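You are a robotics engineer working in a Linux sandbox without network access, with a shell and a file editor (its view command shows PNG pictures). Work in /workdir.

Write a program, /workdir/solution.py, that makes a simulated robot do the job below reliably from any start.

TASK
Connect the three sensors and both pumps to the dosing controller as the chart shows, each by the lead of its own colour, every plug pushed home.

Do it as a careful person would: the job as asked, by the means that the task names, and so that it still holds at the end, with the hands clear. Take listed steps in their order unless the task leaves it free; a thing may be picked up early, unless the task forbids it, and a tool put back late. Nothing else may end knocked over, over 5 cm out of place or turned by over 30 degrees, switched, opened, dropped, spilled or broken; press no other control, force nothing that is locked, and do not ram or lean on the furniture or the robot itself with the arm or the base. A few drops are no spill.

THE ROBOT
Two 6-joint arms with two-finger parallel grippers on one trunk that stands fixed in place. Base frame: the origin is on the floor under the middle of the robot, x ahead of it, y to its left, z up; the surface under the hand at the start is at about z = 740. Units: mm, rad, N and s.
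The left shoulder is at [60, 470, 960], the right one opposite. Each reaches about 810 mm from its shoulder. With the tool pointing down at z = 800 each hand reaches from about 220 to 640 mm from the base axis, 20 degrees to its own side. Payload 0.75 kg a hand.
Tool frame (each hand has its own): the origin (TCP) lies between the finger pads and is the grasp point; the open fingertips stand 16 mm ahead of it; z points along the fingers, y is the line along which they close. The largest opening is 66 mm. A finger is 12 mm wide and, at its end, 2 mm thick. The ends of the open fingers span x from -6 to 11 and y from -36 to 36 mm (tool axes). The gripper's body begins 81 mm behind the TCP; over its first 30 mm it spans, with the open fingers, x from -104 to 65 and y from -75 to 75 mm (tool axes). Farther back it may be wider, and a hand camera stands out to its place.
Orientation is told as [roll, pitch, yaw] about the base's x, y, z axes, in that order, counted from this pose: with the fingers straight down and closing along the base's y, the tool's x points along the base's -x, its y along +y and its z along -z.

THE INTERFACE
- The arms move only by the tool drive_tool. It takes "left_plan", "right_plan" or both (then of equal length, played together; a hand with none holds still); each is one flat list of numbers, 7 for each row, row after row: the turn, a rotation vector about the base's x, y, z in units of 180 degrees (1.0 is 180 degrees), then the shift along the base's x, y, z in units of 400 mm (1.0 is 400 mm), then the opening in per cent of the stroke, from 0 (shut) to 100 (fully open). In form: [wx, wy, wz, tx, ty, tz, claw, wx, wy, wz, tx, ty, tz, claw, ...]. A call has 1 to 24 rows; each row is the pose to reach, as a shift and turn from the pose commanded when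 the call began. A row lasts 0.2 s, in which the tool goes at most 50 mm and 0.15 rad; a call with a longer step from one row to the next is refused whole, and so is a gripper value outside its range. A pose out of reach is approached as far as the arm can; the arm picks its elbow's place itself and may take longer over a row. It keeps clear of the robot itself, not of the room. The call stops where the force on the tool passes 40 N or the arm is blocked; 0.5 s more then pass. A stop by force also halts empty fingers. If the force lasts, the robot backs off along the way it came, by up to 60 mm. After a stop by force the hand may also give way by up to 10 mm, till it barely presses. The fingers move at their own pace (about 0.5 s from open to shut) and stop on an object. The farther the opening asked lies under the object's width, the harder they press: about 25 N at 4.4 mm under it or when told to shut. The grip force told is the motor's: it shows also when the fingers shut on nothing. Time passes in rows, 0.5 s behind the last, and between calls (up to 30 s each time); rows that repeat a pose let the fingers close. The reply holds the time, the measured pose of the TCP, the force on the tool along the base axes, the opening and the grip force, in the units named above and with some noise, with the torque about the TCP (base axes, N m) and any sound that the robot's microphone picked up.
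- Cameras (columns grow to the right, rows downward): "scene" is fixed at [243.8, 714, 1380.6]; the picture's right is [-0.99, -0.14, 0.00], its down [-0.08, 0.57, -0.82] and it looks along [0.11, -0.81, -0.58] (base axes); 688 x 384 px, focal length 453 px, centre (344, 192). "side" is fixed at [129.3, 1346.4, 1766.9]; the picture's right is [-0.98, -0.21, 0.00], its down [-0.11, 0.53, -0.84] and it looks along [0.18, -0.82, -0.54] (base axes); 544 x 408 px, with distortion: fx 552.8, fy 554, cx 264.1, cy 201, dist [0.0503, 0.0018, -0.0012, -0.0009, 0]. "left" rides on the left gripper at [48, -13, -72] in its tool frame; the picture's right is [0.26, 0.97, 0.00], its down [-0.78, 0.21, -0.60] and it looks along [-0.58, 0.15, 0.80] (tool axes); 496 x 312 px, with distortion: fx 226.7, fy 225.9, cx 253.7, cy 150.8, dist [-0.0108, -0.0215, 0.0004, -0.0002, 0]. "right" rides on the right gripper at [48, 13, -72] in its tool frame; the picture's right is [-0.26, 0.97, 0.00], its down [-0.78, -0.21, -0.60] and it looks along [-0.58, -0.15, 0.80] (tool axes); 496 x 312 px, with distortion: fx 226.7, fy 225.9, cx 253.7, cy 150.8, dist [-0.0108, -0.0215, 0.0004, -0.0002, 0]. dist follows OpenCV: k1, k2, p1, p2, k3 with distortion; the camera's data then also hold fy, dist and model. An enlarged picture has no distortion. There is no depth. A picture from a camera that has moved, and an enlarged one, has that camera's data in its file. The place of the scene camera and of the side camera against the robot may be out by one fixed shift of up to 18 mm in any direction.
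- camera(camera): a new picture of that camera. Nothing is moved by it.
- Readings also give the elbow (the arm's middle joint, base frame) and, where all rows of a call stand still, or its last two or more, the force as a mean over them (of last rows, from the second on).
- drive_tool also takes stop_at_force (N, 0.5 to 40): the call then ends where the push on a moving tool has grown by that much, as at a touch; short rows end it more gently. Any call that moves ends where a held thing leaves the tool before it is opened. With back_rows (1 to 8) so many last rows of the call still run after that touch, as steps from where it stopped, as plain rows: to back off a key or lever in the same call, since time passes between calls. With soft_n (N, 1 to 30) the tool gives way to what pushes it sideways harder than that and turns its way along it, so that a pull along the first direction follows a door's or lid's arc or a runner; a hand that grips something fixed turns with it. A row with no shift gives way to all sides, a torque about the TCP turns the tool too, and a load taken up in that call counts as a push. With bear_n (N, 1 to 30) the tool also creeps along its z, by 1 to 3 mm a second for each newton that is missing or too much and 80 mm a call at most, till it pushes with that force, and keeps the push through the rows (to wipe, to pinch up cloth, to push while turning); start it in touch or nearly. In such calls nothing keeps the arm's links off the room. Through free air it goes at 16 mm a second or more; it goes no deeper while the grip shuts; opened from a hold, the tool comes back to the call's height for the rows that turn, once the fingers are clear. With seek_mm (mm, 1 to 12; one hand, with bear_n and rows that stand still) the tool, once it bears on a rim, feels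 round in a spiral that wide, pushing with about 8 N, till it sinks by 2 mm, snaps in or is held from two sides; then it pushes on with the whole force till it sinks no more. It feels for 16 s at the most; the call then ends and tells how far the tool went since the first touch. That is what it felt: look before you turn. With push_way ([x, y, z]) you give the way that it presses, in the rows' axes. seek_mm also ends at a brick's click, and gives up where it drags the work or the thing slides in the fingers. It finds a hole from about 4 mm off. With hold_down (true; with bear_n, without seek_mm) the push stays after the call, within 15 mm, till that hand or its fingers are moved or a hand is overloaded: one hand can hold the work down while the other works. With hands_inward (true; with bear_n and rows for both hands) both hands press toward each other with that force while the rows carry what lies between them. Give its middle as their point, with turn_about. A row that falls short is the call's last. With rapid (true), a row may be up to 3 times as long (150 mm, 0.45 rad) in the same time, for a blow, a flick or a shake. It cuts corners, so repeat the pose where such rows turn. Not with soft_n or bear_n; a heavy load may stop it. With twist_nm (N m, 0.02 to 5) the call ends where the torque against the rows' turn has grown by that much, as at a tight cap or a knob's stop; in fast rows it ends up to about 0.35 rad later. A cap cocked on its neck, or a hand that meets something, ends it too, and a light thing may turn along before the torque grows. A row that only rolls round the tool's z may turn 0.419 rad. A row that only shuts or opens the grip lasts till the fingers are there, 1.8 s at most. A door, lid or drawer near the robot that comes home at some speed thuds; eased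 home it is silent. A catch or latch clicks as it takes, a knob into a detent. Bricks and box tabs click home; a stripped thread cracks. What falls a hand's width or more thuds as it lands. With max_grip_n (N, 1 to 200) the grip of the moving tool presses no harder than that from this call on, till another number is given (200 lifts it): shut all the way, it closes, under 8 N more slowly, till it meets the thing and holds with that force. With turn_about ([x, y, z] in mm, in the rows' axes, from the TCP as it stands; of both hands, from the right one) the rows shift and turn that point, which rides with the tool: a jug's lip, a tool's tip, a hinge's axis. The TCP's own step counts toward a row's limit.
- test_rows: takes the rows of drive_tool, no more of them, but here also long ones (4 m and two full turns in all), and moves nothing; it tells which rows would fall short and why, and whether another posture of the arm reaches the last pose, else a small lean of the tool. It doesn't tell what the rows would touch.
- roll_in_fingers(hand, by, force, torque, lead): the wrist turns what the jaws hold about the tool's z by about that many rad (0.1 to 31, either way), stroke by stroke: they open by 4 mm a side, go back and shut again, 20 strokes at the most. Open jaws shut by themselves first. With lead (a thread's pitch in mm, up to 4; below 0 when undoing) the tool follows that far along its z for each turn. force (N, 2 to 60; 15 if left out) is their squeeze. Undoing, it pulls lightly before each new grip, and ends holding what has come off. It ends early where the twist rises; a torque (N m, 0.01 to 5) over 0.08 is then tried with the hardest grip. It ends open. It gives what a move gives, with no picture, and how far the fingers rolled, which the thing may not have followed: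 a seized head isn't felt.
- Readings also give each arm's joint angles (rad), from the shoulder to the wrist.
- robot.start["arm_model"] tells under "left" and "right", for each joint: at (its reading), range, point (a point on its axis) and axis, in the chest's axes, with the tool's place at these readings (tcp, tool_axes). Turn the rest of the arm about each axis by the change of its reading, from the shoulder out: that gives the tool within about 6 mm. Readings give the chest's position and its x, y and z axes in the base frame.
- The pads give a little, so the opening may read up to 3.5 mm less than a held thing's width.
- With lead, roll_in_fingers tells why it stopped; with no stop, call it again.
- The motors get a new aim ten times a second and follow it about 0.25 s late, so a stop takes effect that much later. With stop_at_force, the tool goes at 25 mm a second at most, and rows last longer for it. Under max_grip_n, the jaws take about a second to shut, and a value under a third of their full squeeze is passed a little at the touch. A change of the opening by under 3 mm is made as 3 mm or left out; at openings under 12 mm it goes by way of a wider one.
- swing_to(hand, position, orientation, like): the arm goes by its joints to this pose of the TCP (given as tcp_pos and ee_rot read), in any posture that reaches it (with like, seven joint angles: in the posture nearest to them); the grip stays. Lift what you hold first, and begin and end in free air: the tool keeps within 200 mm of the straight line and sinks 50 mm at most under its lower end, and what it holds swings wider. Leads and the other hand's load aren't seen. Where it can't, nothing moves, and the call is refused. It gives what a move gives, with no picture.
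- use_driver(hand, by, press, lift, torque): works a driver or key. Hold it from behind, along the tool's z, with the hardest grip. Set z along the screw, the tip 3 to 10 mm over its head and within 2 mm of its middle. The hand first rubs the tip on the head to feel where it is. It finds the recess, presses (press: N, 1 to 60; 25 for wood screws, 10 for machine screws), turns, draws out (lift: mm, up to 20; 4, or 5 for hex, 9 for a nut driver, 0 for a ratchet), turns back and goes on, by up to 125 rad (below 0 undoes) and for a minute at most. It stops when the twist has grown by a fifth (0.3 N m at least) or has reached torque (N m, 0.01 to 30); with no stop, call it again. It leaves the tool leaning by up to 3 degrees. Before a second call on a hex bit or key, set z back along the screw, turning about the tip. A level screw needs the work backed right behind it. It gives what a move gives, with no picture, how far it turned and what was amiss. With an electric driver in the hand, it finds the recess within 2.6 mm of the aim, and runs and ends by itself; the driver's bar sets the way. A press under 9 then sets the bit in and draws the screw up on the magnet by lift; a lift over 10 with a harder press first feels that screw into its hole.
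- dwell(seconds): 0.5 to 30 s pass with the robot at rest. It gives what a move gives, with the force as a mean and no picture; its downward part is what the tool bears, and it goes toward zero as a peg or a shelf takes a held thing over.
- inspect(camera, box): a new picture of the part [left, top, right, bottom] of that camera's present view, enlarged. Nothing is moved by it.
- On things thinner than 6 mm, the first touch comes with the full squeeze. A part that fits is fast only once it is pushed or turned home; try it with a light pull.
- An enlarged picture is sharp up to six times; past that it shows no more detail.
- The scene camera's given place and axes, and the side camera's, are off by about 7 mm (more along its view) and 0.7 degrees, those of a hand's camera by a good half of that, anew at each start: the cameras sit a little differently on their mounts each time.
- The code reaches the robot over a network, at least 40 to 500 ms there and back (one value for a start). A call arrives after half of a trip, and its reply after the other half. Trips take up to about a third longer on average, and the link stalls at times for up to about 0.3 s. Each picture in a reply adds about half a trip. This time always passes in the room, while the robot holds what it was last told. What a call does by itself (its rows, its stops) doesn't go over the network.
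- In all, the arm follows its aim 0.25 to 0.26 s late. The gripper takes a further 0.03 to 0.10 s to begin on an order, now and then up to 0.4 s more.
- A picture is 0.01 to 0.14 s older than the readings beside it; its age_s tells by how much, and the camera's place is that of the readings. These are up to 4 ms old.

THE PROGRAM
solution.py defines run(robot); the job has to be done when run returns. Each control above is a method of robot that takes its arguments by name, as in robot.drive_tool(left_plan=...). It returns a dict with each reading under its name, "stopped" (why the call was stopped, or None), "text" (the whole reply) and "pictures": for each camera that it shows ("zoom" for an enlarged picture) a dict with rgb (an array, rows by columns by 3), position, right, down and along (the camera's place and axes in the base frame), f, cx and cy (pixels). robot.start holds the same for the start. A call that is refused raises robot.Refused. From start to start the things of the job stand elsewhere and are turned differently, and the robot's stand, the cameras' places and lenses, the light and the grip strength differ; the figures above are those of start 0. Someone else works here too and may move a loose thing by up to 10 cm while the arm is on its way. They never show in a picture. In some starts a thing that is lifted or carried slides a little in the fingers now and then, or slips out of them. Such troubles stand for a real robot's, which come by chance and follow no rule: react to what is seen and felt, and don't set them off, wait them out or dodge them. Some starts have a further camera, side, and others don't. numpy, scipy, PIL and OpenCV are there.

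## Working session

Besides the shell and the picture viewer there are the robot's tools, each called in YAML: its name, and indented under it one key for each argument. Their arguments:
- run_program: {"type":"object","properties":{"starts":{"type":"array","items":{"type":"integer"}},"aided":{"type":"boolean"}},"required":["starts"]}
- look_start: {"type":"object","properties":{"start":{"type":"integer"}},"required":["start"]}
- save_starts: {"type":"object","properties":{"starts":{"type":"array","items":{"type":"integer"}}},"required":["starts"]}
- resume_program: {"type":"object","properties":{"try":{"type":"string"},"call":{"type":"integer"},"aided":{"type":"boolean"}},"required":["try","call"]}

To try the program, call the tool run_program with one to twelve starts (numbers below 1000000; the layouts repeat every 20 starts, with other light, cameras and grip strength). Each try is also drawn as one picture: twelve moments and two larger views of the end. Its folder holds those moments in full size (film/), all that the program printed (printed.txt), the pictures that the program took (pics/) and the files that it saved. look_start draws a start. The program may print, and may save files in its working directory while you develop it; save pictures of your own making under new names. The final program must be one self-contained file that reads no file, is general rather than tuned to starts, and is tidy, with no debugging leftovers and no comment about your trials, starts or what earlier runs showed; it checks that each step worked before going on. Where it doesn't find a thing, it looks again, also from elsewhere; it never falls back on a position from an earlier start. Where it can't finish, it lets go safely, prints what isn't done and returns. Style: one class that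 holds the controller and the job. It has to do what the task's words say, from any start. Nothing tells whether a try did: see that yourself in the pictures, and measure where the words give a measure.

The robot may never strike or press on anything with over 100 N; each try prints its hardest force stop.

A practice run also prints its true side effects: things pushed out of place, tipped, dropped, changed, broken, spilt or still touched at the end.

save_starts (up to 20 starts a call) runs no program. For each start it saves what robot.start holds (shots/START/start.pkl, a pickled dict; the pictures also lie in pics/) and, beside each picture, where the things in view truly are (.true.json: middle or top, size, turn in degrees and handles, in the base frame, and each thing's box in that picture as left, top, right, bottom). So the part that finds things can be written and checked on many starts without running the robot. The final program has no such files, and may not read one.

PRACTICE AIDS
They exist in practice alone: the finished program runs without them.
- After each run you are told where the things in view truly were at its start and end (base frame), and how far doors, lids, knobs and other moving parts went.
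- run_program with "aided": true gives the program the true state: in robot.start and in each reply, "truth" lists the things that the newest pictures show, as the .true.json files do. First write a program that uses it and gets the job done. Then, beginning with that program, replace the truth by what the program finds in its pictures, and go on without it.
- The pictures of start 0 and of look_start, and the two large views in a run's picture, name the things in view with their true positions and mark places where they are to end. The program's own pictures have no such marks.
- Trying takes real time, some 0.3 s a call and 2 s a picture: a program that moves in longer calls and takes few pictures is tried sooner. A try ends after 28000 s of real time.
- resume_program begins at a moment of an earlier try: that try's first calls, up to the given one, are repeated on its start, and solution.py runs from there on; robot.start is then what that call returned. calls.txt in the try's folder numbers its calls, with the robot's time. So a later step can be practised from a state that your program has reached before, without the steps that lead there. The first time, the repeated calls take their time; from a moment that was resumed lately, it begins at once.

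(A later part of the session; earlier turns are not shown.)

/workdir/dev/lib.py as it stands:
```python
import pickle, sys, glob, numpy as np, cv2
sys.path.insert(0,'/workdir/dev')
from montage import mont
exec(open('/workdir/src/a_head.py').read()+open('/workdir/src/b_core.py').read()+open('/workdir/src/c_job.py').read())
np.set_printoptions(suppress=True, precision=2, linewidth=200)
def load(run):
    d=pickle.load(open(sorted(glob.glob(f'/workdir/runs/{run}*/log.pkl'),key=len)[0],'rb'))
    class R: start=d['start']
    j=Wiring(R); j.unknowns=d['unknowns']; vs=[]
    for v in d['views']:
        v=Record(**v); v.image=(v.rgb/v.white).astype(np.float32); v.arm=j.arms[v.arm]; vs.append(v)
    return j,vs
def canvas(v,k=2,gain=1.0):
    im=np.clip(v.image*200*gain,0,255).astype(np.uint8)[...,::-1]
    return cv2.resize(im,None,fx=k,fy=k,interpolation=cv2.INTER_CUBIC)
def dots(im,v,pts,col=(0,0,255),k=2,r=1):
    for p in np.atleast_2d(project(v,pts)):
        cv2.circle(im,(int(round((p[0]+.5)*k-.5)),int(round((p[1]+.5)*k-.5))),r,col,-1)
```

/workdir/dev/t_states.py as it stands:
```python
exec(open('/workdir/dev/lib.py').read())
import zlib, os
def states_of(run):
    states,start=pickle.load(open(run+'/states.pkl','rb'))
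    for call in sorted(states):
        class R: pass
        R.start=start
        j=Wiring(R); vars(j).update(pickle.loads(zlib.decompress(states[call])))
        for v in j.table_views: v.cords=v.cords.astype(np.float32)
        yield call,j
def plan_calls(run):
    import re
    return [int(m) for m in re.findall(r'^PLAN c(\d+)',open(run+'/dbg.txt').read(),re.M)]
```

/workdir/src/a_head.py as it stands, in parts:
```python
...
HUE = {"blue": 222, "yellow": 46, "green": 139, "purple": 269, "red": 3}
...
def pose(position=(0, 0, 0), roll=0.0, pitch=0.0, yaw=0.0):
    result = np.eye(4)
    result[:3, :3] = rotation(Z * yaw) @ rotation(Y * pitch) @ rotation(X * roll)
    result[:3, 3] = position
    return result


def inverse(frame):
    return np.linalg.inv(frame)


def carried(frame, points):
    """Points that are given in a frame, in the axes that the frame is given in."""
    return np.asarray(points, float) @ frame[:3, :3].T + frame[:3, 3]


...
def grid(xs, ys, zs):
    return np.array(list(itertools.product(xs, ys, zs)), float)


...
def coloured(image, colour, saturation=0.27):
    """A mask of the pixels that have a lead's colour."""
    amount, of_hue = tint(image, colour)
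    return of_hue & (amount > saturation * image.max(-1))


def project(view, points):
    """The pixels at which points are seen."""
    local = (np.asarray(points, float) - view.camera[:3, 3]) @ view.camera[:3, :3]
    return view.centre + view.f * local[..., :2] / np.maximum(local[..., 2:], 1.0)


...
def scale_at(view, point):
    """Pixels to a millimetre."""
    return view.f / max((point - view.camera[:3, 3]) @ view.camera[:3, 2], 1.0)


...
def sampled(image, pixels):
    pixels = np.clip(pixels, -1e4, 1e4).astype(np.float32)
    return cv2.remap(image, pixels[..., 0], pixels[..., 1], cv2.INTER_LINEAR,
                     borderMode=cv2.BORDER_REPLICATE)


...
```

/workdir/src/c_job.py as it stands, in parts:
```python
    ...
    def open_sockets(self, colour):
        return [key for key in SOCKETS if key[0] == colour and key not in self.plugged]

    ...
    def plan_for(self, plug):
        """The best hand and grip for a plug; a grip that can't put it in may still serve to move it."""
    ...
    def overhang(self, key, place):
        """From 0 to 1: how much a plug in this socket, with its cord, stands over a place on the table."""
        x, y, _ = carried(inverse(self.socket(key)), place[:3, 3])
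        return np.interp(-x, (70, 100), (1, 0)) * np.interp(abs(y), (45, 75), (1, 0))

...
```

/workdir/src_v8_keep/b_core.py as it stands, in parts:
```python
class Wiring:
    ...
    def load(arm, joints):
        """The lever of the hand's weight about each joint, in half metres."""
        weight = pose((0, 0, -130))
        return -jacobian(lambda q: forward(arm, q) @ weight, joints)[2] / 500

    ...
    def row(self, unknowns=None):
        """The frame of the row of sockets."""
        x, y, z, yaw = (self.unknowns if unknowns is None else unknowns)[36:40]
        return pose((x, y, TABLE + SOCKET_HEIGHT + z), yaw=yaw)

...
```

```bash
cd /workdir && sed -n 420,817p src/c_job.py
```

```text
        return all(np.linalg.norm(place[:3, 3] - carried(self.socket(key), -X * 40)) < CORD_LENGTH - length
                   for key in self.plugged if key[0] == colour)

    def tug_goal(self, arm, plug, tool, length):
        """Where to take a cord that is gripped this far from its plug, without straining its other end."""
        def openness(place):
            return min(place[0] - STAND_FRONT, -carried(inverse(self.row()), place)[0], 100)

        start, points, choices = plug.pose[:3, 3], hand_points(30), [(np.inf, None)]
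        for shift in grid(range(-210, 211, 30), range(-210, 211, 30), (0,)):
            goal = pose(shift) @ tool
            way = (goal[:3, 3] - start) * [1, 1, 0]
            distance = np.linalg.norm(way)
            drawn = distance - length
            if drawn < 90 and self.stays_slack(plug.colour, goal, length):
                end = pose(start + way / max(distance, 1) * max(drawn, 25), yaw=np.arctan2(-way[1], -way[0]))
                gain = openness(end[:3, 3]) + min(drawn, 70) / 2 - 60 * self.clutter(end)
                effort = self.strain(arm, raised(goal, 8), points) * 3 + np.linalg.norm(shift) / 7
                choices.append((effort - gain, goal))
        cost, goal = cheapest(choices)
        if cost == np.inf:
            raise RuntimeError("there is no room to draw the cord")
        return goal

    # ------------------------------------------------------------ putting a plug in

    def sight_socket(self, arm, key):
        """Looks at the held plug and its socket together; gives the socket's pose as the arm knows it."""
        view = self.look_at(arm, carried(arm.held, X * 4), 2.7)
        self.sight_rings(view, learn=False)
        self.measure_held(arm, key[0], view)
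        return self.true_tool(arm, view.joints) @ inverse(view.tool) @ self.socket(key)

    def tip_of(self, arm, target):
        """Where the tip of the held plug is in the frame of the socket that it is to go into."""
        plug = inverse(target.socket) @ self.true_tool(arm) @ arm.held
        return carried(plug, X * (HALF_LENGTH + PIN[target.colour]))

    def holding(self, arm, target, tip):
        """The tool's pose that puts the tip of the held plug at this place in the socket's frame."""
        return self.seated(target.socket @ pose(tip), target.colour, target.roll, 0) @ inverse(arm.held)

    def press(self, arm, target, tip, force, guided):
        """Goes toward a place and presses along the pin.

        Each joint is led ahead by what it will yield to the force and, when the hole guides
        the pin, by the friction that it meets on the straight way in.
        """
        tool = self.holding(arm, target, tip)
        start = self.joints_for(arm, pose(-3 * target.socket[:3, 0]) @ tool) if guided else arm.joints
        command, _ = self.command_for(arm, self.joints_for(arm, tool), start)
        point = arm.held @ pose(X * (HALF_LENGTH + PIN[target.colour]))
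        levers = jacobian(lambda joints: forward(arm, joints) @ point, arm.joints)[:3]
        command += levers.T @ target.socket[:3, 0] * force / self.STIFFNESS
        path = self.path_between(arm, arm.command, command, 2.5)[-12:]
        self.drive(arm, path + path[-1:])
        if self.width(arm) < NARROWEST_GRIP:
            raise RuntimeError("the plug has slipped out")

    def push_home(self, arm, target, aim):
        """Feels the pin into its hole and pushes it on, ever harder; tells whether it clicked home."""
        home, stalls, stops, tip = PIN[target.colour], 0, 0, self.tip_of(arm, target)
        self.clicked = False
        for _ in range(18):
            depth, off = tip[0], tip[1:] - aim
            if depth < 1.2:
                push = (3.5 + 2 * stalls, *(aim - 0.5 * off * bool(stalls))), 0, False
            elif depth < 3.5 and stalls % 2 and np.linalg.norm(off) > 0.7:
                push = (depth + 2, *(aim - 0.5 * off)), 3, False
            elif depth < home - 5.5:
                push = (depth + 3, *(aim + 0.4 * off)), 6 + 4 * stalls, True
            else:
                push = (depth + 1.5, *(aim + 0.8 * off)), 13 + 4 * stalls, True
            self.press(arm, target, *push)
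            tip = self.tip_of(arm, target)
            if self.clicked:
                self.seat(arm, target)
                return True
            gain = tip[0] - depth
            stalls = 0 if gain > 2.5 else stalls + (gain < 1)
            stops += bool(self.reply["stopped"])
            patience = 2 if stops > 1 or tip[0] > home + 0.5 else np.interp(tip[0], (1.2, 3.5), (2, 5))
            if (gain < 1 and stalls > patience) or np.linalg.norm(tip[1:] - aim) > 4:
                break
            if gain < 1 and stalls == 2 and tip[0] > 4:
                self.rock(arm, target)
        return False

    def rock(self, arm, target):
        """Rocks a plug that binds in its hole, so that it settles between the fingers."""
        pivot, tool = target.socket @ pose(X * 3), self.holding(arm, target, self.tip_of(arm, target))
        for pitch in (4, -4, 0):
            self.move(arm, pivot @ pose(pitch=pitch * DEG) @ inverse(pivot) @ tool)

    def seat(self, arm, target):
        """Pushes a plug that is past its catch on, until it bears firmly on the socket."""
        for force in (12, 15, 18, 21):
            depth, *off = self.tip_of(arm, target)
            self.press(arm, target, (depth + 1, *np.multiply(0.8, off)), force, True)
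            firm = force >= 18 or -self.force(arm) @ target.socket[:3, 0] > 22
            if self.reply["stopped"] or (firm and self.tip_of(arm, target)[0] - depth < 0.6):
                break

    def line_up(self, arm, key, target, aim):
        """Brings the pin to just before its hole, looking again while the plug shifts in the fingers."""
        for _ in range(4):
            for depth in (-17, -8):
                self.move(arm, self.holding(arm, target, (depth, *aim)))
            held = arm.held
            target.socket = self.sight_socket(arm, key)
            if np.linalg.norm(change_between(held, arm.held) * [1, 1, 1, 30, 30, 30]) < 3.5:
                break
            cost, target.roll = self.best_roll(arm, key, arm.held)
            if cost == np.inf:
                raise RuntimeError("the plug has turned too far in the fingers")
        self.move(arm, self.holding(arm, target, (-2.5, *aim)))

    def shed_cord(self, arm, target):
        """Draws the plug back and points its pin down, so that a cord that lies across the pin slides off."""
        points, choices = self.outline(arm, 0), []
        for back, height, pitch in grid((80, 120, 160, 200), (50, 80), (60, 45, 30)):
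            tool = target.socket @ pose((-back, 0, height), pitch=pitch * DEG) @ inverse(arm.held)
            choices.append((self.strain(arm, tool, points) + (back - height) / 60 - pitch / 8, tool))
        cost, tool = cheapest(choices)
        self.move(arm, self.holding(arm, target, (-45, 0, 20)), 15)
        if cost < np.inf:
            self.travel(arm, tool, 20)

    def insert(self, arm, key, roll):
        """Brings the held plug to a socket and pushes it home."""
        target = Record(socket=self.socket(key), colour=key[0], roll=roll)
        for aims in ([(0, 0.3)], [(0, 0.3), (0.8, 1.0)], [(0, 0.3), (-0.8, -0.6)]):
            self.travel(arm, self.holding(arm, target, (-42, 0, 30)), 20)
            self.sight_rings(self.look_at(arm, (0, 0, 15), 1.4))
            target.socket = self.socket(key)
            self.move(arm, self.holding(arm, target, (-26, 0, 3)), 15)
            for aim in np.array(aims):
                self.line_up(arm, key, target, aim)
                home = self.push_home(arm, target, aim)
                self.ease_off(arm)
                if home:
                    self.plugged[key] = target.roll
                    return
                self.draw_out(arm, target)
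            self.shed_cord(arm, target)
        raise RuntimeError("the plug does not go in")

    def draw_out(self, arm, target):
        """Draws the pin straight back out of its hole."""
        self.move(arm, self.holding(arm, target, (-10, *self.tip_of(arm, target)[1:])), 4)

    def ease_off(self, arm):
        """Takes the push off the arm, where it stands."""
        self.drive(arm, self.path_between(arm, arm.command, arm.joints + arm.lag[:, 0], 8.0)[-20:])

    def release(self, arm):
        """Opens the fingers and draws them straight back."""
        self.set_opening(arm, 30)
        arm.held = None
        clear = self.true_tool(arm) @ pose(-Z * 30)
        self.move(arm, self.stepped_back(arm, clear, clear[2, 3] + 25), 15, via=[clear])

    def connect(self, plan):
        """Takes a plug to its socket, unless it has to be freed or gripped anew first."""
        self.snags[plan.plug.colour] += 1
        if not self.close_look(plan):
            plan = self.plan_for(plan.plug)
            if plan.arm is None or not self.close_look(plan):
                raise RuntimeError("the plug does not lie as it seemed to")
        arm, key, plug = plan.arm, plan.key, plan.plug
        picky = self.tugs[plug.colour, len(self.open_sockets(plug.colour))] < 3
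        if (picky and plug.covered) or not self.pick(plan, picky):
            self.tug(plug)
            return
        cost, roll = self.best_roll(arm, key, arm.held)
        if cost > 10:
            self.lay_down(arm, key)
            return
        self.insert(arm, key, roll)
        self.release(arm)
        gap = self.gap_seen(arm, key)
        if gap is not None and gap > GAP_WANTED:
            self.check(key)

    # ------------------------------------------------------------ making sure that a plug is home

    def gap_seen(self, arm, key):
        """How far a plug stands out of its socket: infinite if the socket is empty, None if unclear."""
        view = self.look_at(arm, carried(inverse(self.true_tool(arm)) @ self.socket(key), -X * 8), 2.2)
        ring = self.sight_rings(view).get(key, 0)
        socket, fits = self.socket(key), []
        front = grid((HALF_LENGTH,), (-HALF_WIDTH, HALF_WIDTH), (-HALF_WIDTH, HALF_WIDTH))
        for yaw in (0, 0.17, -0.17):
            home = self.seated(socket @ pose(X * 5, yaw=yaw), key[0], self.plugged.get(key, 0), PIN[key[0]] - 5)
            for back, roll in itertools.product((0, 5, 10), (0, 0.5, -0.5)):
                guess = home @ pose(-X * back, roll=roll)
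                plug, quality = fit_plug(view, key[0], guess, (3, 0.5, 0.5, 0.2, 0.02, 0.02))
                gap = -carried(inverse(socket) @ plug, front)[:, 0].min()
                fits.append((quality - back / 100 - abs(yaw) / 2, gap))
            if max(fits)[0] > 0.6:
                break
        quality, gap = max(fits)
        if ring and quality > 0.42:
            return gap
        return np.inf if ring > 40 else None

    def gap_of(self, key):
        """Looks at a plug, from other sides if need be; one that stays unclear counts as a little out."""
        for turn in (0, 40, -40):
            stances = [(abs(aside) / 20 + abs(tilt - 22) / 10, arm, tilt, turn + aside)
                       for arm in self.arms.values() for tilt in (22, 32, 12) for aside in (0, 20, -20)]
            arm = self.go_to_see(self.socket(key)[:3, 3], 165, stances)
            gap = self.gap_seen(arm, key) if arm else None
            if gap is not None:
                return gap
        return 2 * GAP_ALLOWED

    def put_right(self, key, gap, anew):
        """Takes hold of a plug in its socket and pushes it on, or draws it out and puts it in anew."""
        grips = [inverse(grip_on_plug(0, tilt, 0)) for tilt in (22, 12, 32)]
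        cost, roll, arm, held = cheapest([(*self.best_roll(arm, key, held), arm, held)
                                          for arm in self.arms.values() for held in grips])
        if cost == np.inf:
            raise RuntimeError("the plug can't be reached")
        depth = PIN[key[0]] - gap

        def above(height):
            return self.seated(self.socket(key), key[0], roll, depth) @ inverse(held) @ pose(-Z * height)

        arm.opening = 28
        self.travel(arm, above(48))
        self.sight_rings(self.look_at(arm, (0, 0, 50), 1.6))
        self.lower(arm, above)
        if self.set_opening(arm, 0) < NARROWEST_GRIP:
            del self.plugged[key]
            raise RuntimeError("the plug is not in its socket")
        arm.held, self.plugged[key] = held, roll
        target = Record(socket=self.socket(key), colour=key[0], roll=roll)
        target.socket = target.socket @ pose(self.tip_of(arm, target) - X * depth)
        if anew:
            self.draw_out(arm, target)
            del self.plugged[key]
            self.shed_cord(arm, target)
            self.insert(arm, key, roll)
        elif gap < 3:
            self.seat(arm, target)
        else:
            self.push_home(arm, target, np.zeros(2))
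        self.ease_off(arm)
        self.release(arm)

    def check(self, key):
        """Makes sure that a plug is home, by a push or by plugging it anew; tells whether it was so."""
        for anew in (False, True):
            gap = self.gap_of(key)
            if gap == np.inf:
                self.plugged.pop(key, None)
                break
            self.plugged.setdefault(key, 0)
            if gap <= (GAP_ALLOWED if key in self.pushed_again else GAP_WANTED):
                return not anew
            self.pushed_again.add(key)
            self.put_right(key, gap, anew)
        return False

    # ------------------------------------------------------------ putting a plug aside

    def clutter(self, place):
        """The share of the table round a plug's pose that leads covered when it was last seen."""
        points = carried(place, grid(range(-24, 29, 4), range(-24, 25, 4), (-4,)))
        shares = np.full(len(points), 0.1)
        for view in self.table_views[::-1]:
            seen = self.in_clear_view(view, points)
            shares[seen] = sampled(view.cords, project(view, points)[None])[0][seen]
        return shares.mean()

    def lay_down(self, arm, key):
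        """Lays the held plug on a free place from which it can be taken to its socket."""
        grip = grip_on_plug(0, 22, 0)
        taker = min(self.arms.values(), key=lambda other: self.best_roll(other, key, inverse(grip))[0])
        points, choices = hand_points(30), []
        for back, along, yaw in grid((100, 130, 160, 200, 240), range(-270, 271, 30), range(-90, 91, 30)):
            place = self.socket(key) @ pose((-back, along, 7 - SOCKET_HEIGHT), yaw=yaw * DEG)
            cost = self.strain(arm, place @ inverse(arm.held), points)
            cost += self.strain(taker, place @ grip, points)
            if cost < np.inf and self.stays_slack(key[0], place, 30):
                cost += 30 * self.clutter(place) + (back + abs(yaw)) / 150 + (along / 150) ** 2
                choices.append((cost, place))
        if not choices:
            raise RuntimeError("there is no place to lay the plug down")
        place = cheapest(choices)[1]
        tool = place @ inverse(arm.held)
        self.travel(arm, raised(tool, 55), 20)
        self.move(arm, raised(tool, 12), 15)
        self.move(arm, raised(tool, 1), 6)
        self.release(arm)
        self.expect_plug(key[0], place)

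    def expect_plug(self, colour, place):
        """Notes where to look for a plug that has left the fingers."""
        self.loose.append(Record(colour=colour, pose=place, quality=0.8, fresh=False, covered=False,
                                 crowding=0, shift=0, opening=28))

    def put_back(self, arm, key):
        """Draws the held plug away from the sockets and lays it down."""
        tool = self.true_tool(arm)
        back = 20 * self.row()[:3, 0] * (carried(inverse(self.row()), tool[:3, 3])[0] > -70)
        self.move(arm, self.stepped_back(arm, pose(-back) @ tool, 815), 10, via=[pose(-back) @ tool])
        self.lay_down(arm, key)

    def note_lost(self, key, place):
        """A plug that left the fingers is sought below this place; near its socket, that is checked first."""
        self.expect_plug(key[0], pose((*place[:2, 3], TABLE + 7), yaw=heading(place)))
        if np.linalg.norm(place[:3, 3] - self.socket(key)[:3, 3]) < 45:
            self.plugged[key] = 0

    def let_go(self, key):
        """After a step that failed: puts down whatever a hand holds, and lifts the hand clear."""
        self.unsettle()
        for arm in self.arms.values():
            if arm.held is not None and key not in self.plugged:
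                if self.width(arm) > NARROWEST_GRIP and self.attempt(self.put_back, arm, key):
                    continue
                if arm.held is not None:
                    self.note_lost(key, self.true_tool(arm) @ arm.held)
            if arm.opening < CORD_WIDTH or self.true_tool(arm)[2, 3] < TABLE + 65:
                self.attempt(self.release, arm)

    # ------------------------------------------------------------ the job

    def attempt(self, step, *arguments):
        """Runs a step; gives False, and prints why, if it goes wrong."""
        try:
            return step(*arguments) is not False
        except (RuntimeError, ValueError, self.robot.Refused) as trouble:
            print(f"{step.__name__.replace('_', ' ')}: {trouble}")
            return False

    def prepare(self, first):
        """Calibrates each arm, and has it look for the leads of the devices on its side."""
        for side in (first, -first):
            self.calibrate(next(arm for arm in self.arms.values() if arm.side == side))
            self.search([colour for colour in HUE if SOCKETS[colour, "device"] * side > 0], thorough=False)

    def next_plug(self):
        """Connects one more plug, or at least brings one to a better place."""
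        plan = self.choose()
        if plan.arm is None or self.snags[plan.plug.colour] > 1:
            self.setbacks[plan.plug.colour] += 0.5
            worked = self.attempt(self.tug, plan.plug)
        else:
            worked = self.attempt(self.connect, plan)
            self.failed_grips += [(plan.key, plan.arm.name, plan.tilt)] * (not worked)
        if not worked:
            self.setbacks[plan.plug.colour] += 1
            self.let_go(plan.key)
            if plan.key in self.plugged:
                self.was_home(plan.key)

    def was_home(self, key):
        """Checks a plug, and leaves the hands clear if that goes wrong."""
        home = self.attempt(self.check, key)
        if not home:
            self.let_go(key)
        return home

    def check_all(self):
        """Looks at every socket; gives those whose plugs were not home."""
        side = 1 if self.arms["left"].working else -1
        return [key for key in sorted(SOCKETS, key=lambda key: -side * SOCKETS[key]) if not self.was_home(key)]

    def work(self):
        """Connects the plugs and looks them over, until all are home; gives those that are not."""
        steps, doubtful = 0, []
        for rounds in range(MOST_ROUNDS):
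            while (len(self.plugged) < len(SOCKETS) and self.vain_searches <= rounds
                   and steps < MOST_STEPS and self.jolts < MOST_JOLTS):
                steps += 1
                self.attempt(self.next_plug)
            doubtful = self.check_all()
            if not doubtful or self.jolts >= MOST_JOLTS:
                break
        return doubtful

    def run(self):
        ready = any(self.attempt(self.prepare, first) for first in (1, -1, 1, -1))
        left = self.work() if ready else list(SOCKETS)
        for arm in self.arms.values():
            self.attempt(self.park, arm)
        for colour, end in left:
            where = DEVICE[colour] if end == "device" else end
            print(f"not done: the {colour} lead is not home in the {where}")
        if not left:
            print("all ten plugs are home")


def run(robot):
    Wiring(robot).run()
```

```bash
cd /workdir && cat src/b_core.py
```

```text
class Wiring:
    """The controller of both arms, and the job."""

    # Unknowns of one arm: joint offsets, joint sag, the camera's shift and turn on its mount.
    ARM_SPREAD = np.r_[np.array([1.2, 1, 1, 2, 2, 2, 0.01, 0.5, 0.5, 0.7, 0.7, 0.01]) * DEG,
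                       [5.0] * 3, [0.4 * DEG] * 3]
    ROW_SPREAD = np.array([100, 100, 1.5, 8 * DEG])
    VIEW_SPREAD = np.r_[[0.8] * 3, [0.2 * DEG] * 3]
    # The joints: half the band in which friction holds them, and their stiffness (N mm / rad).
    FRICTION = np.array([5, 14, 9, 7, 6, 9]) * 1e-3
    STIFFNESS = np.array([270, 450, 410, 80, 140, 36]) * 1e3

    def __init__(self, robot):
        self.robot = robot
        self.reply = robot.start
        self.arms = {name: self.new_arm(name, index) for index, name in enumerate(SIDE)}
        self.unknowns = np.zeros(40)
        self.covariance = np.diag(np.r_[self.ARM_SPREAD, self.ARM_SPREAD, self.ROW_SPREAD] ** 2)
        self.row_found = self.clicked = False
        self.plugged = {}
        self.loose = []
        self.table_views = []
        self.vain_searches = self.jolts = 0
        self.setbacks, self.snags, self.tugs = Counter(), Counter(), Counter()
        self.failed_grips, self.tugged_at = [], []
        self.pushed_again = set()

    def new_arm(self, name, index):
        """All that is known of one arm: its model, its camera, its posture and what it holds."""
        start = self.robot.start
        model, chest = start["arm_model"][name], np.array(start["chest position"])
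        axes = np.array(model["axis"], float)[JOINTS]
        lowest, highest = np.array(model["range"])[JOINTS].T
        home = pose(chest + model["tcp"])
        left, _, right = np.linalg.svd(np.array(model["tool_axes"]).T)
        home[:3, :3] = left @ right
        arm = Record(name=name, side=SIDE[name], slots=slice(18 * index, 18 * index + 18), home=home,
                     at=np.array(model["at"])[JOINTS], points=np.array(model["point"])[JOINTS] + chest,
                     middle=(highest + lowest) / 2, travel=(highest - lowest) / 2,
                     axes=axes / np.linalg.norm(axes, axis=1, keepdims=True),
                     white=white_of(start["pictures"][name]["rgb"]),
                     opening=STROKE, working=True, held=None)
        arm.mount = inverse(self.read_pose(arm)) @ self.camera_pose(start["pictures"][name])
        arm.joints = backward(arm, self.read_pose(arm))
        arm.command = arm.joints.copy()
        arm.lag = np.c_[np.zeros(6), self.FRICTION]
        arm.lag_covariance = np.array([np.diag([0.02, 0.5 * f]) ** 2 for f in self.FRICTION])
        return arm

    # ------------------------------------------------------------ where things truly are

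    def read_pose(self, arm):
        return pose(self.reply[arm.name + "_tcp_pos"], *self.reply[arm.name + "_ee_rot"]) @ FINGERS_DOWN

    def width(self, arm):
        return self.reply[arm.name + "_grip_width"]

    def force(self, arm):
        return np.array(self.reply[arm.name + "_ft_force"])

    @staticmethod
    def camera_pose(picture):
        camera = pose(picture["position"])
        left, _, right = np.linalg.svd(np.c_[picture["right"], picture["down"], picture["along"]])
        camera[:3, :3] = left @ right
        return camera

    @staticmethod
    def load(arm, joints):
        """The lever of the hand's weight about each joint, in half metres."""
        weight = pose((0, 0, -130))
        return -jacobian(lambda q: forward(arm, q) @ weight, joints)[2] / 500

    @staticmethod
    def joint_errors(arm, load, unknowns):
        own = unknowns[arm.slots]
        return own[:6] + own[6:12] * load

    def true_tool(self, arm, joints=None):
        """Where the tool truly is when the joints read these angles, or the present ones."""
        joints = arm.joints if joints is None else joints
        return forward(arm, joints + self.joint_errors(arm, self.load(arm, joints), self.unknowns))

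    def joints_for(self, arm, tool):
        """What the joints read when the tool is truly at this pose."""
        joints = backward(arm, tool)
        if joints is None:
            raise RuntimeError("a pose is out of reach")
        return joints - self.joint_errors(arm, self.load(arm, joints), self.unknowns)

    @staticmethod
    def true_mount(arm, unknowns):
        return nudged(arm.mount, unknowns[arm.slots][12:])

    def row(self, unknowns=None):
        """The frame of the row of sockets."""
        x, y, z, yaw = (self.unknowns if unknowns is None else unknowns)[36:40]
        return pose((x, y, TABLE + SOCKET_HEIGHT + z), yaw=yaw)

    def socket(self, key):
        return self.row() @ pose(Y * SOCKETS[key])

    def look(self, arm, box=None):
        """A picture from a hand's camera, of the whole view or of a box in it."""
        height, width = self.robot.start["pictures"][arm.name]["rgb"].shape[:2]
        box = [0, 0, width, height] if box is None else box
        picture = self.robot.inspect(camera=arm.name, box=[float(edge) for edge in box])["pictures"]["zoom"]
        joints = backward(arm, self.camera_pose(picture) @ inverse(arm.mount))
        view = Record(arm=arm, image=(picture["rgb"] / arm.white).astype(np.float32), f=picture["f"],
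                      centre=np.array([picture["cx"], picture["cy"]]),
                      joints=arm.joints if joints is None else joints)
        self.place_view(view, self.true_tool(arm, view.joints))
        return view

    def place_view(self, view, tool):
        view.tool = tool
        view.camera = tool @ self.true_mount(view.arm, self.unknowns)

    def look_at(self, arm, point, zoom):
        """An enlarged picture round a point that is given in the tool frame."""
        start = self.robot.start["pictures"][arm.name]
        size = np.array(start["rgb"].shape[1::-1], float)
        lens = Record(camera=self.true_mount(arm, self.unknowns), f=start["f"],
                      centre=np.array([start["cx"], start["cy"]]))
        corner = np.clip(project(lens, point) - size / zoom / 2, 0, size - size / zoom)
        return self.look(arm, np.r_[corner, corner + size / zoom])

    def calibrate_mount(self, arm, views):
        """Finds where the camera sits on the hand from where it sees the open fingertips."""
        corners = fingertip_rays(views)
        if corners is None:
            return False
        width = self.width(arm)
        slopes, errors = [], []
        for side, ray in zip((-1, 1), corners):
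            across = np.linalg.svd(ray[None])[2][1:]
            slopes.append(across)
            errors.append(across @ ([TIP_CORNER[0], side * width / 2, TIP_CORNER[1]] - arm.mount[:3, 3]))
        slopes, errors = np.vstack(slopes), np.concatenate(errors)
        shift = np.linalg.lstsq(slopes, errors, rcond=None)[0]
        if np.abs(slopes @ shift - errors).max() > 1.0 or np.linalg.norm(shift) > 20:
            return False
        slots = np.arange(12, 15) + arm.slots.start
        self.unknowns[slots] = shift
        self.covariance[slots, slots] = 0.7 ** 2
        return True

    def match_rings(self, view):
        """Whole rings in the view, as (socket, pixel); the first time, this also places the row."""
        rings = [ring for ring in whole_rings(view) if abs(ring[2][2] - TABLE - SOCKET_HEIGHT) < 40]

        def matches(row, gate):
            pairs = {}
            for (colour, pixel, place), key in itertools.product(rings, SOCKETS):
                gap = np.linalg.norm(carried(row, Y * SOCKETS[key]) - place)
                if key[0] == colour and gap < pairs.get(key, (gate,))[0]:
                    pairs[key] = (gap, pixel)
            return pairs

        if self.row_found:
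            return {key: pixel for key, (_, pixel) in matches(self.row(), 45).items()}
        best = (0, None, {})
        for (colour, _, place), key, yaw in itertools.product(rings, SOCKETS, np.arange(-30, 31, 3) * DEG):
            if key[0] == colour:
                row = pose(place, yaw=yaw) @ pose(-Y * SOCKETS[key])
                pairs = matches(row, 22)
                score = sum(1 - gap / 44 for gap, _ in pairs.values())
                if score > best[0]:
                    best = (score, row, pairs)
        _, row, pairs = best
        if len(pairs) < 4:
            return {}
        self.unknowns[[36, 37, 39]] = row[0, 3], row[1, 3], heading(row)
        self.row_found = True
        return {key: pixel for key, (_, pixel) in pairs.items()}

    def sight_rings(self, view, rough=False, learn=True):
        """Fits the view to the socket rings in it, and tells how many points of each it saw.

        With learn, the arm's calibration and the place of the row are updated as well.
        """
        centres = self.match_rings(view) if rough else {}
        if not self.row_found or (rough and not centres):
            return {}
        arm, load = view.arm, self.load(view.arm, view.joints)

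        def camera_in_row(state):
            tool = forward(arm, view.joints + self.joint_errors(arm, load, state))
            return nudged(inverse(self.row(state)) @ tool @ self.true_mount(arm, state), state[40:])

        prior = np.r_[self.unknowns, np.zeros(6)]
        information = np.diag(np.r_[np.zeros(40), self.VIEW_SPREAD ** -2])
        information[:40, :40] = np.linalg.inv(self.covariance)
        state, seen, total = prior.copy(), {}, information
        chain = jacobian(camera_in_row, state)
        local = Record(**vars(view))
        for reach in [0, 0] * rough + [4.0, 2.0, 1.2]:
            local.camera = camera_in_row(state)
            if reach:
                sockets = {key: pose(Y * y) for key, y in SOCKETS.items()
                           if in_picture(local, project(local, Y * y), -60) and scale_at(local, Y * y) > 0.7}
                arcs = {key: ring_arcs(local, key[0], socket, reach) for key, socket in sockets.items()}
            else:
                arcs = {key: (np.tile(Y * SOCKETS[key], (2, 1)), np.eye(2), np.tile(pixel, (2, 1)))
                        for key, pixel in centres.items()}
            seen = {key: len(arc[0]) for key, arc in arcs.items() if len(arc[0])}
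            if not seen:
                return {}
            points, normals, pixels = (np.vstack(part) for part in zip(*arcs.values()))
            errors = ((pixels - project(local, points)) * normals).sum(1)
            slopes = -edge_slopes(local, points, normals, local.camera[:3, 3]) @ chain
            scale = scale_at(local, points.mean(0))
            tolerance = max(0.6, reach * scale / 4) if reach else 30.0
            step, total = robust_step(slopes, errors, information, state - prior, tolerance, 0.6 + 0.15 * scale)
            state += step
        if np.median(np.abs(errors - slopes @ step)) > 0.4 + 0.15 * scale:
            return {}
        if learn:
            self.unknowns, self.covariance = state[:40], np.linalg.inv(total)[:40, :40]
        self.place_view(view, self.row() @ camera_in_row(state) @ inverse(self.true_mount(arm, self.unknowns)))
        return seen

    # ------------------------------------------------------------ moving

    def drive(self, arm, path):
        """Sends commanded poses as rows of one call; tells whether the arm followed them to the end."""
        start = forward(arm, arm.command)
        rows = []
        for tool in path:
            change = change_between(start, tool)
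            rows += [*change[3:] / np.pi, *change[:3] / 400, 100 * arm.opening / STROKE]
        self.reply = self.robot.drive_tool(**{arm.name + "_plan": [float(x) for x in rows]})
        self.clicked |= "snap" in self.reply["text"] or "click" in self.reply["text"]
        joints = backward(arm, self.read_pose(arm))
        arm.joints = np.array(self.reply[arm.name + "_joint angles"])[JOINTS] if joints is None else joints
        command = backward(arm, path[-1])
        astray = np.linalg.norm(change_between(path[-1], self.read_pose(arm)) * [1, 1, 1, 200, 200, 200]) > 80
        followed = not (astray or self.reply["stopped"])
        if not followed or command is None:
            command = arm.joints + arm.lag[:, 0]
            arm.lag_covariance[:, 0, 0] += 0.02 ** 2
        arm.command = arm.joints + wrapped(command - arm.joints)
        return followed

    @staticmethod
    def path_between(arm, first, last, stride):
        """Poses on a straight line between two postures; the tool turns as the joints would turn it."""
        start, end = forward(arm, first), forward(arm, last)
        count = max(1, int(np.ceil(np.linalg.norm(end[:3, 3] - start[:3, 3]) / stride)))
        while True:
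            shares = np.arange(1, count + 1)[:, None] / count
            path = [forward(arm, joints) for joints in first + (last - first) * shares]
            for tool, position in zip(path, start[:3, 3] + (end[:3, 3] - start[:3, 3]) * shares):
                wrist = position - tool[:3, 2] * WRIST - arm.points[1]
                tool[:3, 3] = position - wrist * max(0, 1 - FULL_STRETCH / np.linalg.norm(wrist))
            steps = np.array([change_between(a, b) for a, b in zip([start] + path, path)])
            shift, turn = np.linalg.norm(steps.reshape(-1, 2, 3), axis=2).max(0)
            if shift < 48 and turn < 0.13:
                return path
            count += 1 + count // 8

    def learn_lag(self, arm, before, asked):
        """Updates, for each joint, the middle and the width of the band in which friction holds it."""
        moved, lag = arm.joints - before, arm.command - arm.joints
        distance = np.linalg.norm(moved)
        arm.lag_covariance += np.diag([0.001 + 0.015 * distance, 0.0003 + 0.002 * distance]) ** 2
        for joint in range(6):
            slope = np.array([1.0, np.sign(asked[joint])])
            surprise = lag[joint] - slope @ arm.lag[joint]
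            if slope[1] and (moved[joint] * slope[1] > 0.003 or surprise * slope[1] > 0):
                spread = arm.lag_covariance[joint] @ slope
                gain = spread / (slope @ spread + 0.001 ** 2)
                arm.lag[joint] += gain * surprise
                arm.lag_covariance[joint] -= np.outer(gain, spread)
        arm.lag[:, 1] = np.clip(arm.lag[:, 1], 0.2 * self.FRICTION, 3 * self.FRICTION)

    @staticmethod
    def command_for(arm, joints, start):
        """The command that brings the joints to these angles against their friction."""
        asked = joints - start
        asked[np.abs(asked) < 0.0007] = 0
        middle, width = arm.lag.T
        resting = np.clip(arm.command, joints + middle - 0.6 * width, joints + middle + 0.6 * width)
        return np.where(asked == 0, resting, joints + middle + np.sign(asked) * width), asked

    def move(self, arm, tool, stride=35.0, via=(), may_spin=False):
        """Takes the tool to a true pose in one go; unless it may spin round, the wrist stops at its limit."""
        before = arm.joints
        postures = [before] + [self.joints_for(arm, waypoint) for waypoint in (*via, tool)]
        for last, joints in zip(postures, postures[1:]):
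            if not may_spin and abs(joints[5] - last[5]) > np.pi:
                joints[5] = np.copysign(arm.travel[5] - JOINT_MARGIN, last[5])
        command, asked = self.command_for(arm, postures[-1], postures[-2])
        commands = [arm.command] + [joints + arm.lag[:, 0] for joints in postures[1:-1]] + [command]
        path = [row for first, last in zip(commands, commands[1:])
                for row in self.path_between(arm, first, last, stride)]
        path.append(path[-1])
        for first in range(0, len(path), 21):
            if not self.drive(arm, path[first:first + 21]):
                self.jolts += 1
                raise RuntimeError(self.reply["stopped"] or "the arm did not get there")
        if not via:
            self.learn_lag(arm, before, asked)

    def miss(self, arm, tool):
        return tool[:3, 3] - self.true_tool(arm)[:3, 3]

    def servo(self, arm, tool, tolerance, stride=35.0, tries=4):
        """Moves to a true pose, and again until the tool is within the tolerance of it."""
        for _ in range(tries):
            self.move(arm, tool, stride)
            if np.linalg.norm(self.miss(arm, tool)) < tolerance:
                break

    def set_opening(self, arm, opening):
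        """Opens or shuts the fingers where they stand; gives the width that they reach."""
        arm.opening = opening
        for _ in range(2):
            if self.drive(arm, [forward(arm, arm.command)] * 3):
                break
        return self.width(arm)
```

```bash
cd /workdir && cat dev/t57.py dev/t58.py dev/t51.py; grep -n "def other_lead_caught" -A28 src/a_head.py; ls -la /tmp/picks.pkl
```

```text
exec(open('/workdir/dev/t_states.py').read())
res=pickle.load(open('/tmp/picks.pkl','rb'))
rows=[]
for run,w,tr,a,b in res:
    f=[]
    for v in (a,b):
        v.image=(v.rgb/v.white).astype(np.float32)
        other=np.any([coloured(v.image,c,0.35) for c in HUE if c!=b.colour],axis=0)
        # region between the fingers, in the tool frame
        pts=grid(range(-8,13,1),np.linspace(-w/2-1,w/2+1,15),range(-14,17,3))
        px=project(v,carried(v.tool,pts)); hull=cv2.convexHull(px.round().astype(np.int32))
        reg=np.zeros(other.shape,np.uint8); cv2.fillConvexPoly(reg,hull,1)
        thick=cv2.distanceTransform(other.astype(np.uint8),cv2.DIST_L2,5)/scale_at(v,v.tool[:3,3])
        f.append((other,reg>0,thick))
    sc=scale_at(a,a.tool[:3,3])
    same=(f[0][0]&f[1][0]&f[0][1]).sum()/sc**2
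    rows.append((same,(f[0][0]&f[0][1]).sum()/sc**2,(f[1][0]&f[1][1]).sum()/sc**2,(f[1][2]*f[1][1]).max(),run,w,tr,a,b))
    a.image=b.image=None
key=int(sys.argv[1]); rows.sort(key=lambda r:-r[key]); ims=[]
for r in rows[:24]:
    print(np.round(r[:4],1),*r[4:7],r[7].n)
    pair=np.hstack([cv2.resize(v.rgb[:,100:400,::-1],(195,203),interpolation=cv2.INTER_AREA) for v in r[7:9]])
    pair=np.clip(pair*1.3,0,255).astype(np.uint8); cv2.putText(pair,f'{r[4]} v{r[7].n} w{r[5]} {r[0]:.0f}/{r[1]:.0f}/{r[2]:.0f} t{r[3]:.1f}',(3,14),0,0.45,(0,0,255)); ims.append(pair)
cv2.imwrite('dev/m.png',mont(ims,4))
print('wide:',[(r[4],r[7].n,r[5],r[6]) for r in rows if r[5]>16])
exec(open('/workdir/dev/t_states.py').read())
res=pickle.load(open('/tmp/picks.pkl','rb'))
rows=[]
for run,w,tr,a,b in res:
    f=[]
    for v in (a,b):
        v.image=(v.rgb/v.white).astype(np.float32)
        other=np.any([coloured(v.image,c,0.35) for c in HUE if c!=b.colour],axis=0)
        # region between the fingers, in the tool frame
        pts=grid(range(-8,13,1),np.linspace(-w/2-1,w/2+1,15),range(-14,17,3))
        px=project(v,carried(v.tool,pts)); hull=cv2.convexHull(px.round().astype(np.int32))
        reg=np.zeros(other.shape,np.uint8); cv2.fillConvexPoly(reg,hull,1)
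        thick=cv2.distanceTransform(other.astype(np.uint8),cv2.DIST_L2,5)/scale_at(v,v.tool[:3,3])
        f.append((other,reg>0,thick))
    sc=scale_at(a,a.tool[:3,3])
    same=(f[0][0]&f[1][0]&f[0][1]).sum()/sc**2
    rows.append((same,(f[0][0]&f[0][1]).sum()/sc**2,(f[1][0]&f[1][1]).sum()/sc**2,(f[1][2]*f[1][1]).max(),run,w,tr,a,b))
    a.image=b.image=None
rows=[r for r in rows if r[5]>13.4]; print(len(rows)); rows=sorted(rows,key=lambda r:-r[1])[:10]+sorted([r for r in rows if r[5]>16.5],key=lambda r:-r[5]); ims=[]
for r in rows[:24]:
    print(np.round(r[:4],1),*r[4:7],r[7].n)
    pair=np.hstack([cv2.resize(v.rgb[:,100:400,::-1],(195,203),interpolation=cv2.INTER_AREA) for v in r[7:9]])
    pair=np.clip(pair*1.3,0,255).astype(np.uint8); cv2.putText(pair,f'{r[4]} v{r[7].n} w{r[5]} {r[0]:.0f}/{r[1]:.0f}/{r[2]:.0f} t{r[3]:.1f}',(3,14),0,0.45,(0,0,255)); ims.append(pair)
cv2.imwrite('dev/m.png',mont(ims,4))
exec(open('/workdir/dev/t_states.py').read())
run=sys.argv[1]; calls=plan_calls(run)
def hem(j,plan):
    places=[carried(inverse(j.socket(plan.key)),o.pose[:3,3]) for o in j.loose if o is not plan.plug]
    return sum(np.clip((100+x)/30,0,1)*np.clip((75-abs(y))/30,0,1) for x,y,_ in places)
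last=0
for call,j in states_of(run):
    if any(a.held is not None for a in j.arms.values()): continue
    print('c',call,'plugged',[k[0][:2]+k[1][0] for k in j.plugged])
    rows=[]
    for p in j.loose:
        if not j.open_sockets(p.colour): continue
        plan=j.plan_for(p); d=-carried(inverse(j.row()),p.pose[:3,3])[0]
        c=(0.15*min(plan.cost,50)+3*p.crowding+5*p.covered+4*(1-p.quality)+d/30+j.setbacks[p.colour]**2-0.5*p.fresh+2*bool(plan.arm and not plan.arm.working))
        rows.append((c+6*hem(j,plan),f"{plan.key[0][:2]}{plan.key[1][0]} d{d:.0f} pc{plan.cost:.1f} {plan.arm and plan.arm.name[0]} c={c+6*hem(j,plan):.1f} q{p.quality:.1f}{chr(67)*bool(p.covered)} hem{hem(j,plan):.1f}"))
    print('    ',' | '.join(r[1] for r in sorted(rows)[:6]))
589:def other_lead_caught(view, colour, held, width):
590-    """Whether the cord of another lead runs between the fingers, over the plug that they hold."""
591-    points = carried(squeezed(held, 0), grid(range(-10, 13), np.linspace(-width / 2, width / 2, 9), (0,)))
592-    between = sampled(view.image, project(view, carried(view.tool, points - 5 * Z))[None])
593-    return np.any([coloured(between, other, 0.35) for other in HUE if other != colour], axis=0).mean() > 0.08
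594-
595-
596-def fingertip_rays(views):
597-    """Directions, in the camera's axes, to the corners of both fingertips, which stay dark in all views."""
598-    dark = np.all([(v.image.max(2) < 0.55) & (np.ptp(v.image, axis=2) < 0.13) for v in views], axis=0)
599-    dark = cv2.morphologyEx(dark.astype(np.uint8), cv2.MORPH_OPEN,
600-                            cv2.getStructuringElement(cv2.MORPH_ELLIPSE, (5, 5)))
601-    labels = cv2.connectedComponents(dark)[1]
602-    view, corners = views[0], []
603-    for side, border in ((-1, labels[:, :5]), (1, labels[:, -5:])):
604-        if not border.any():
605-            return None
606-        rows, columns = np.nonzero(labels == np.bincount(border[border > 0]).argmax())
607-        x, y, z = (rays(view, np.c_[columns, rows]) @ view.tool[:3, :3]).T
608-        best = np.argmax(np.arctan2(x, z) - 0.5 * side * y / np.hypot(x, z))
609-        corners.append(np.array([x[best], y[best], z[best]]))
610-    return corners
611-
612-
-rw-r--r-- 1 agent agent 826529424 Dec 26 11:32 /tmp/picks.pkl
```

```bash
cd /workdir && cat > dev/t59.py <<'EOF'
exec(open('/workdir/dev/t_states.py').read())
N=int(sys.argv[1])
for run in sys.argv[2:]:
  print('==',run); n=0
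  for call,j in states_of(run):
    if any(a.held is not None for a in j.arms.values()): continue
    n+=1
    if n>N: break
    rows=[]
    for p in j.loose:
        if not j.open_sockets(p.colour): continue
        plan=j.plan_for(p); d=-carried(inverse(j.row()),p.pose[:3,3])[0]
        hem=sum(j.overhang(plan.key,o.pose) for o in j.loose if o.colour!=p.colour)
        c=(0.15*min(plan.cost,50)+3*p.crowding+5*p.covered+4*(1-p.quality)+d/30+j.setbacks[p.colour]**2-0.5*p.fresh+2*bool(plan.arm and not plan.arm.working))+9*hem
        rows.append((c,f"{plan.key[0][:2]}{plan.key[1][0]} d{d:.0f} pc{plan.cost:.0f} c={c:.1f}{chr(67)*bool(p.covered)} h{hem:.1f}"))
    print(' c',call,''.join(k[0][0]+k[1][0]+' ' for k in j.plugged),':',' | '.join(r[1] for r in sorted(rows)[:5]))
EOF
ls -d runs/05[4-6]_* | tr '\n' ' '; python3 dev/t59.py 6 runs/056_start6139 runs/056_start6037 runs/054_start6017 2>&1 | cut -c1-220
```

```text
runs/054_start6002 runs/054_start6003 runs/054_start6006 runs/054_start6008 runs/054_start6010 runs/054_start6013 runs/054_start6016 runs/054_start6017 runs/054_start6019 runs/054_start6039 runs/054_start6059 runs/054_start6079 runs/055_start6019 runs/056_start6001 runs/056_start6009 runs/056_start6015 runs/056_start6018 runs/056_start6026 runs/056_start6033 runs/056_start6037 runs/056_start6099 runs/056_start6119 runs/056_start6139 runs/056_start6159 runs/056_start6179 == runs/056_start6139
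 c 31  : rec d77 pc3 c=3.2 h0.0 | red d37 pc9 c=3.4 h0.0 | grd d56 pc4 c=4.0 h0.0 | yed d146 pc1 c=7.1 h0.0 | bld d214 pc1 c=8.9 h0.0
 c 65 rd  : rec d69 pc3 c=3.0 h0.0 | grd d57 pc4 c=4.5 h0.0 | yed d139 pc1 c=7.3 h0.0 | bld d208 pc1 c=9.5 h0.0 | puc d77 pc6 c=12.7 h1.0
 c 98 rd rc  : grd d50 pc7 c=5.4 h0.0 | puc d70 pc8 c=6.3 h0.0 | pud d30 pcinf c=8.6 h0.0 | bld d209 pc1 c=9.5 h0.0 | yed d139 pc1 c=13.2C h0.0
 c 131 rd rc gd  : yed d139 pc1 c=4.8 h0.0 | puc d70 pc9 c=6.7 h0.0 | bld d208 pc1 c=7.4 h0.0 | pud d30 pcinf c=8.8 h0.0 | grc d91 pc3 c=23.0 h2.0
 c 161 rd rc gd pc  : yed d140 pc1 c=4.8 h0.0 | bld d209 pc1 c=7.3 h0.0 | pud d30 pcinf c=10.0 h0.0 | grc d91 pc3 c=14.1 h1.0 | blc d249 pc1 c=18.0 h1.0
 c 194 rd rc gd pc yd  : bld d209 pc1 c=7.2 h0.0 | pud d30 pcinf c=9.9 h0.0 | grc d90 pc2 c=14.1 h1.0 | blc d248 pc1 c=18.1 h1.1 | yec d174 pc1 c=21.5C h1.1
== runs/056_start6037
 c 33  : rec d78 pc4 c=3.8 h0.0 | red d44 pc17 c=4.6 h0.0 | grd d30 pc19 c=5.5 h0.0 | pud d137 pc1 c=5.7 h0.0 | yed d142 pc1 c=6.4 h0.0
 c 125 rd  : rec d86 pc2 c=3.2 h0.0 | grc d73 pc2 c=4.8 h0.0 | pud d136 pc1 c=5.7 h0.0 | grd d29 pc20 c=6.0 h0.0 | yed d142 pc1 c=6.9 h0.0
 c 162 rd rc  : grc d73 pc2 c=4.8 h0.0 | pud d147 pc1 c=5.1 h0.0 | puc d185 pc1 c=6.3 h0.0 | grd d38 pc18 c=6.5 h0.0 | yed d150 pc1 c=7.2 h0.0
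 c 196 rd rc pd  : grc d73 pc2 c=4.8 h0.0 | puc d185 pc1 c=6.4 h0.0 | grd d38 pc18 c=6.5 h0.0 | yed d149 pc1 c=7.4 h0.0 | bld d237 pc2 c=10.4 h0.0
 c 226 rd rc pd pc  : grc d73 pc2 c=4.8 h0.0 | grd d38 pc18 c=6.5 h0.0 | yed d149 pc1 c=8.6 h0.0 | bld d237 pc2 c=10.5 h0.0 | yec d183 pc1 c=26.0 h1.9
 c 245 rd rc pd pc  : grc d79 pc2 c=2.9 h0.0 | yed d149 pc1 c=5.1 h0.0 | grd d160 pc1 c=6.2 h0.0 | bld d237 pc1 c=8.4 h0.0 | yec d183 pc1 c=12.9 h0.7
== runs/054_start6017
 c 33  : rec d84 pc3 c=3.5 h0.0 | red d51 pc11 c=4.0 h0.0 | grd d35 pc18 c=5.4 h0.0 | pud d143 pc1 c=5.9 h0.0 | yed d147 pc1 c=6.6 h0.0
 c 128 rd  : rec d86 pc2 c=3.2 h0.0 | grc d77 pc2 c=4.9 h0.0 | pud d141 pc1 c=5.9 h0.0 | grd d34 pc18 c=5.9 h0.0 | yed d147 pc1 c=7.1 h0.0
 c 163 rd rc  : grc d77 pc2 c=4.9 h0.0 | pud d147 pc1 c=5.1 h0.0 | grd d35 pc18 c=5.9 h0.0 | puc d184 pc1 c=6.5 h0.0 | yed d150 pc1 c=7.4 h0.0
 c 193 rd rc pd  : grc d77 pc2 c=4.9 h0.0 | grd d35 pc18 c=5.9 h0.0 | puc d184 pc1 c=6.4 h0.0 | yed d149 pc1 c=7.4 h0.0 | bld d236 pc2 c=11.3 h0.0
 c 212 rd rc pd  : grc d81 pc2 c=3.0 h0.0 | yed d151 pc1 c=5.1 h0.0 | grd d160 pc1 c=6.2 h0.0 | puc d184 pc1 c=8.5 h0.0 | bld d236 pc1 c=9.2 h0.0
 c 249 rd rc pd gc  : yed d151 pc1 c=5.2 h0.0 | grd d160 pc1 c=6.3 h0.0 | yec d186 pc1 c=6.5 h0.0 | bld d238 pc1 c=8.1 h0.0 | puc d184 pc1 c=8.5 h0.0
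```

```bash
cd /workdir && cat > dev/t60.py <<'EOF'
exec(open('/workdir/dev/t_states.py').read())
res=pickle.load(open('/tmp/picks.pkl','rb'))
rows=[]
for run,w,tr,a,b in res:
    if w<=13.4: continue
    for v in (a,b): v.image=(v.rgb/v.white).astype(np.float32)
    # lattice of points in the tool frame, round the pads
    pts=grid(range(-8,13),np.linspace(-w/2,w/2,15),(0,))
    out=[]
    for zs in ((0,),(-8,0,8),(-12,-4,4,12)):
        pts=grid(range(-8,13),np.linspace(-w/2,w/2,15),zs)
        s=[sampled(v.image,project(v,carried(v.tool,pts))[None]) for v in (a,b)]
        out.append(max((coloured(s[0],c,0.35)&coloured(s[1],c,0.35)).mean() for c in HUE if c!=b.colour))
    sc=scale_at(a,a.tool[:3,3])
    whole=max((coloured(a.image,c,0.35)&coloured(b.image,c,0.35)).sum() for c in HUE if c!=b.colour)/sc**2
    rows.append((whole,*out,run,w,tr,a.n))
    a.image=b.image=None
print(len(rows))
for k in (0,2):
  rows.sort(key=lambda r:-r[k])
  for r in rows[:7]: print(np.round(r[:4],3),*r[4:])
  print()
EOF
python3 dev/t60.py
```

```text
101
[44.62  0.08  0.06  0.05] 056_start6139 14.0 ['pop', 'XX', 'LAY'] 76
[11.33  0.    0.    0.  ] 040_start126 14.9 ['LAY'] 86
[1.65 0.   0.01 0.01] 044_start142 15.7 [] 19
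[1.11 0.   0.   0.  ] 038_start117 18.2 ['PUSH False', 'AGAIN'] 87
[0.59 0.   0.   0.  ] 037_start102 15.7 [] 16
[0.02 0.   0.   0.  ] 056_start6018 18.1 [] 28
[0. 0. 0. 0.] 037_start101 14.5 [] 22

[44.62  0.08  0.06  0.05] 056_start6139 14.0 ['pop', 'XX', 'LAY'] 76
[1.65 0.   0.01 0.01] 044_start142 15.7 [] 19
[0.59 0.   0.   0.  ] 037_start102 15.7 [] 16
[11.33  0.    0.    0.  ] 040_start126 14.9 ['LAY'] 86
[1.11 0.   0.   0.  ] 038_start117 18.2 ['PUSH False', 'AGAIN'] 87
[0.02 0.   0.   0.  ] 056_start6018 18.1 [] 28
[0. 0. 0. 0.] 037_start101 14.5 [] 22
```

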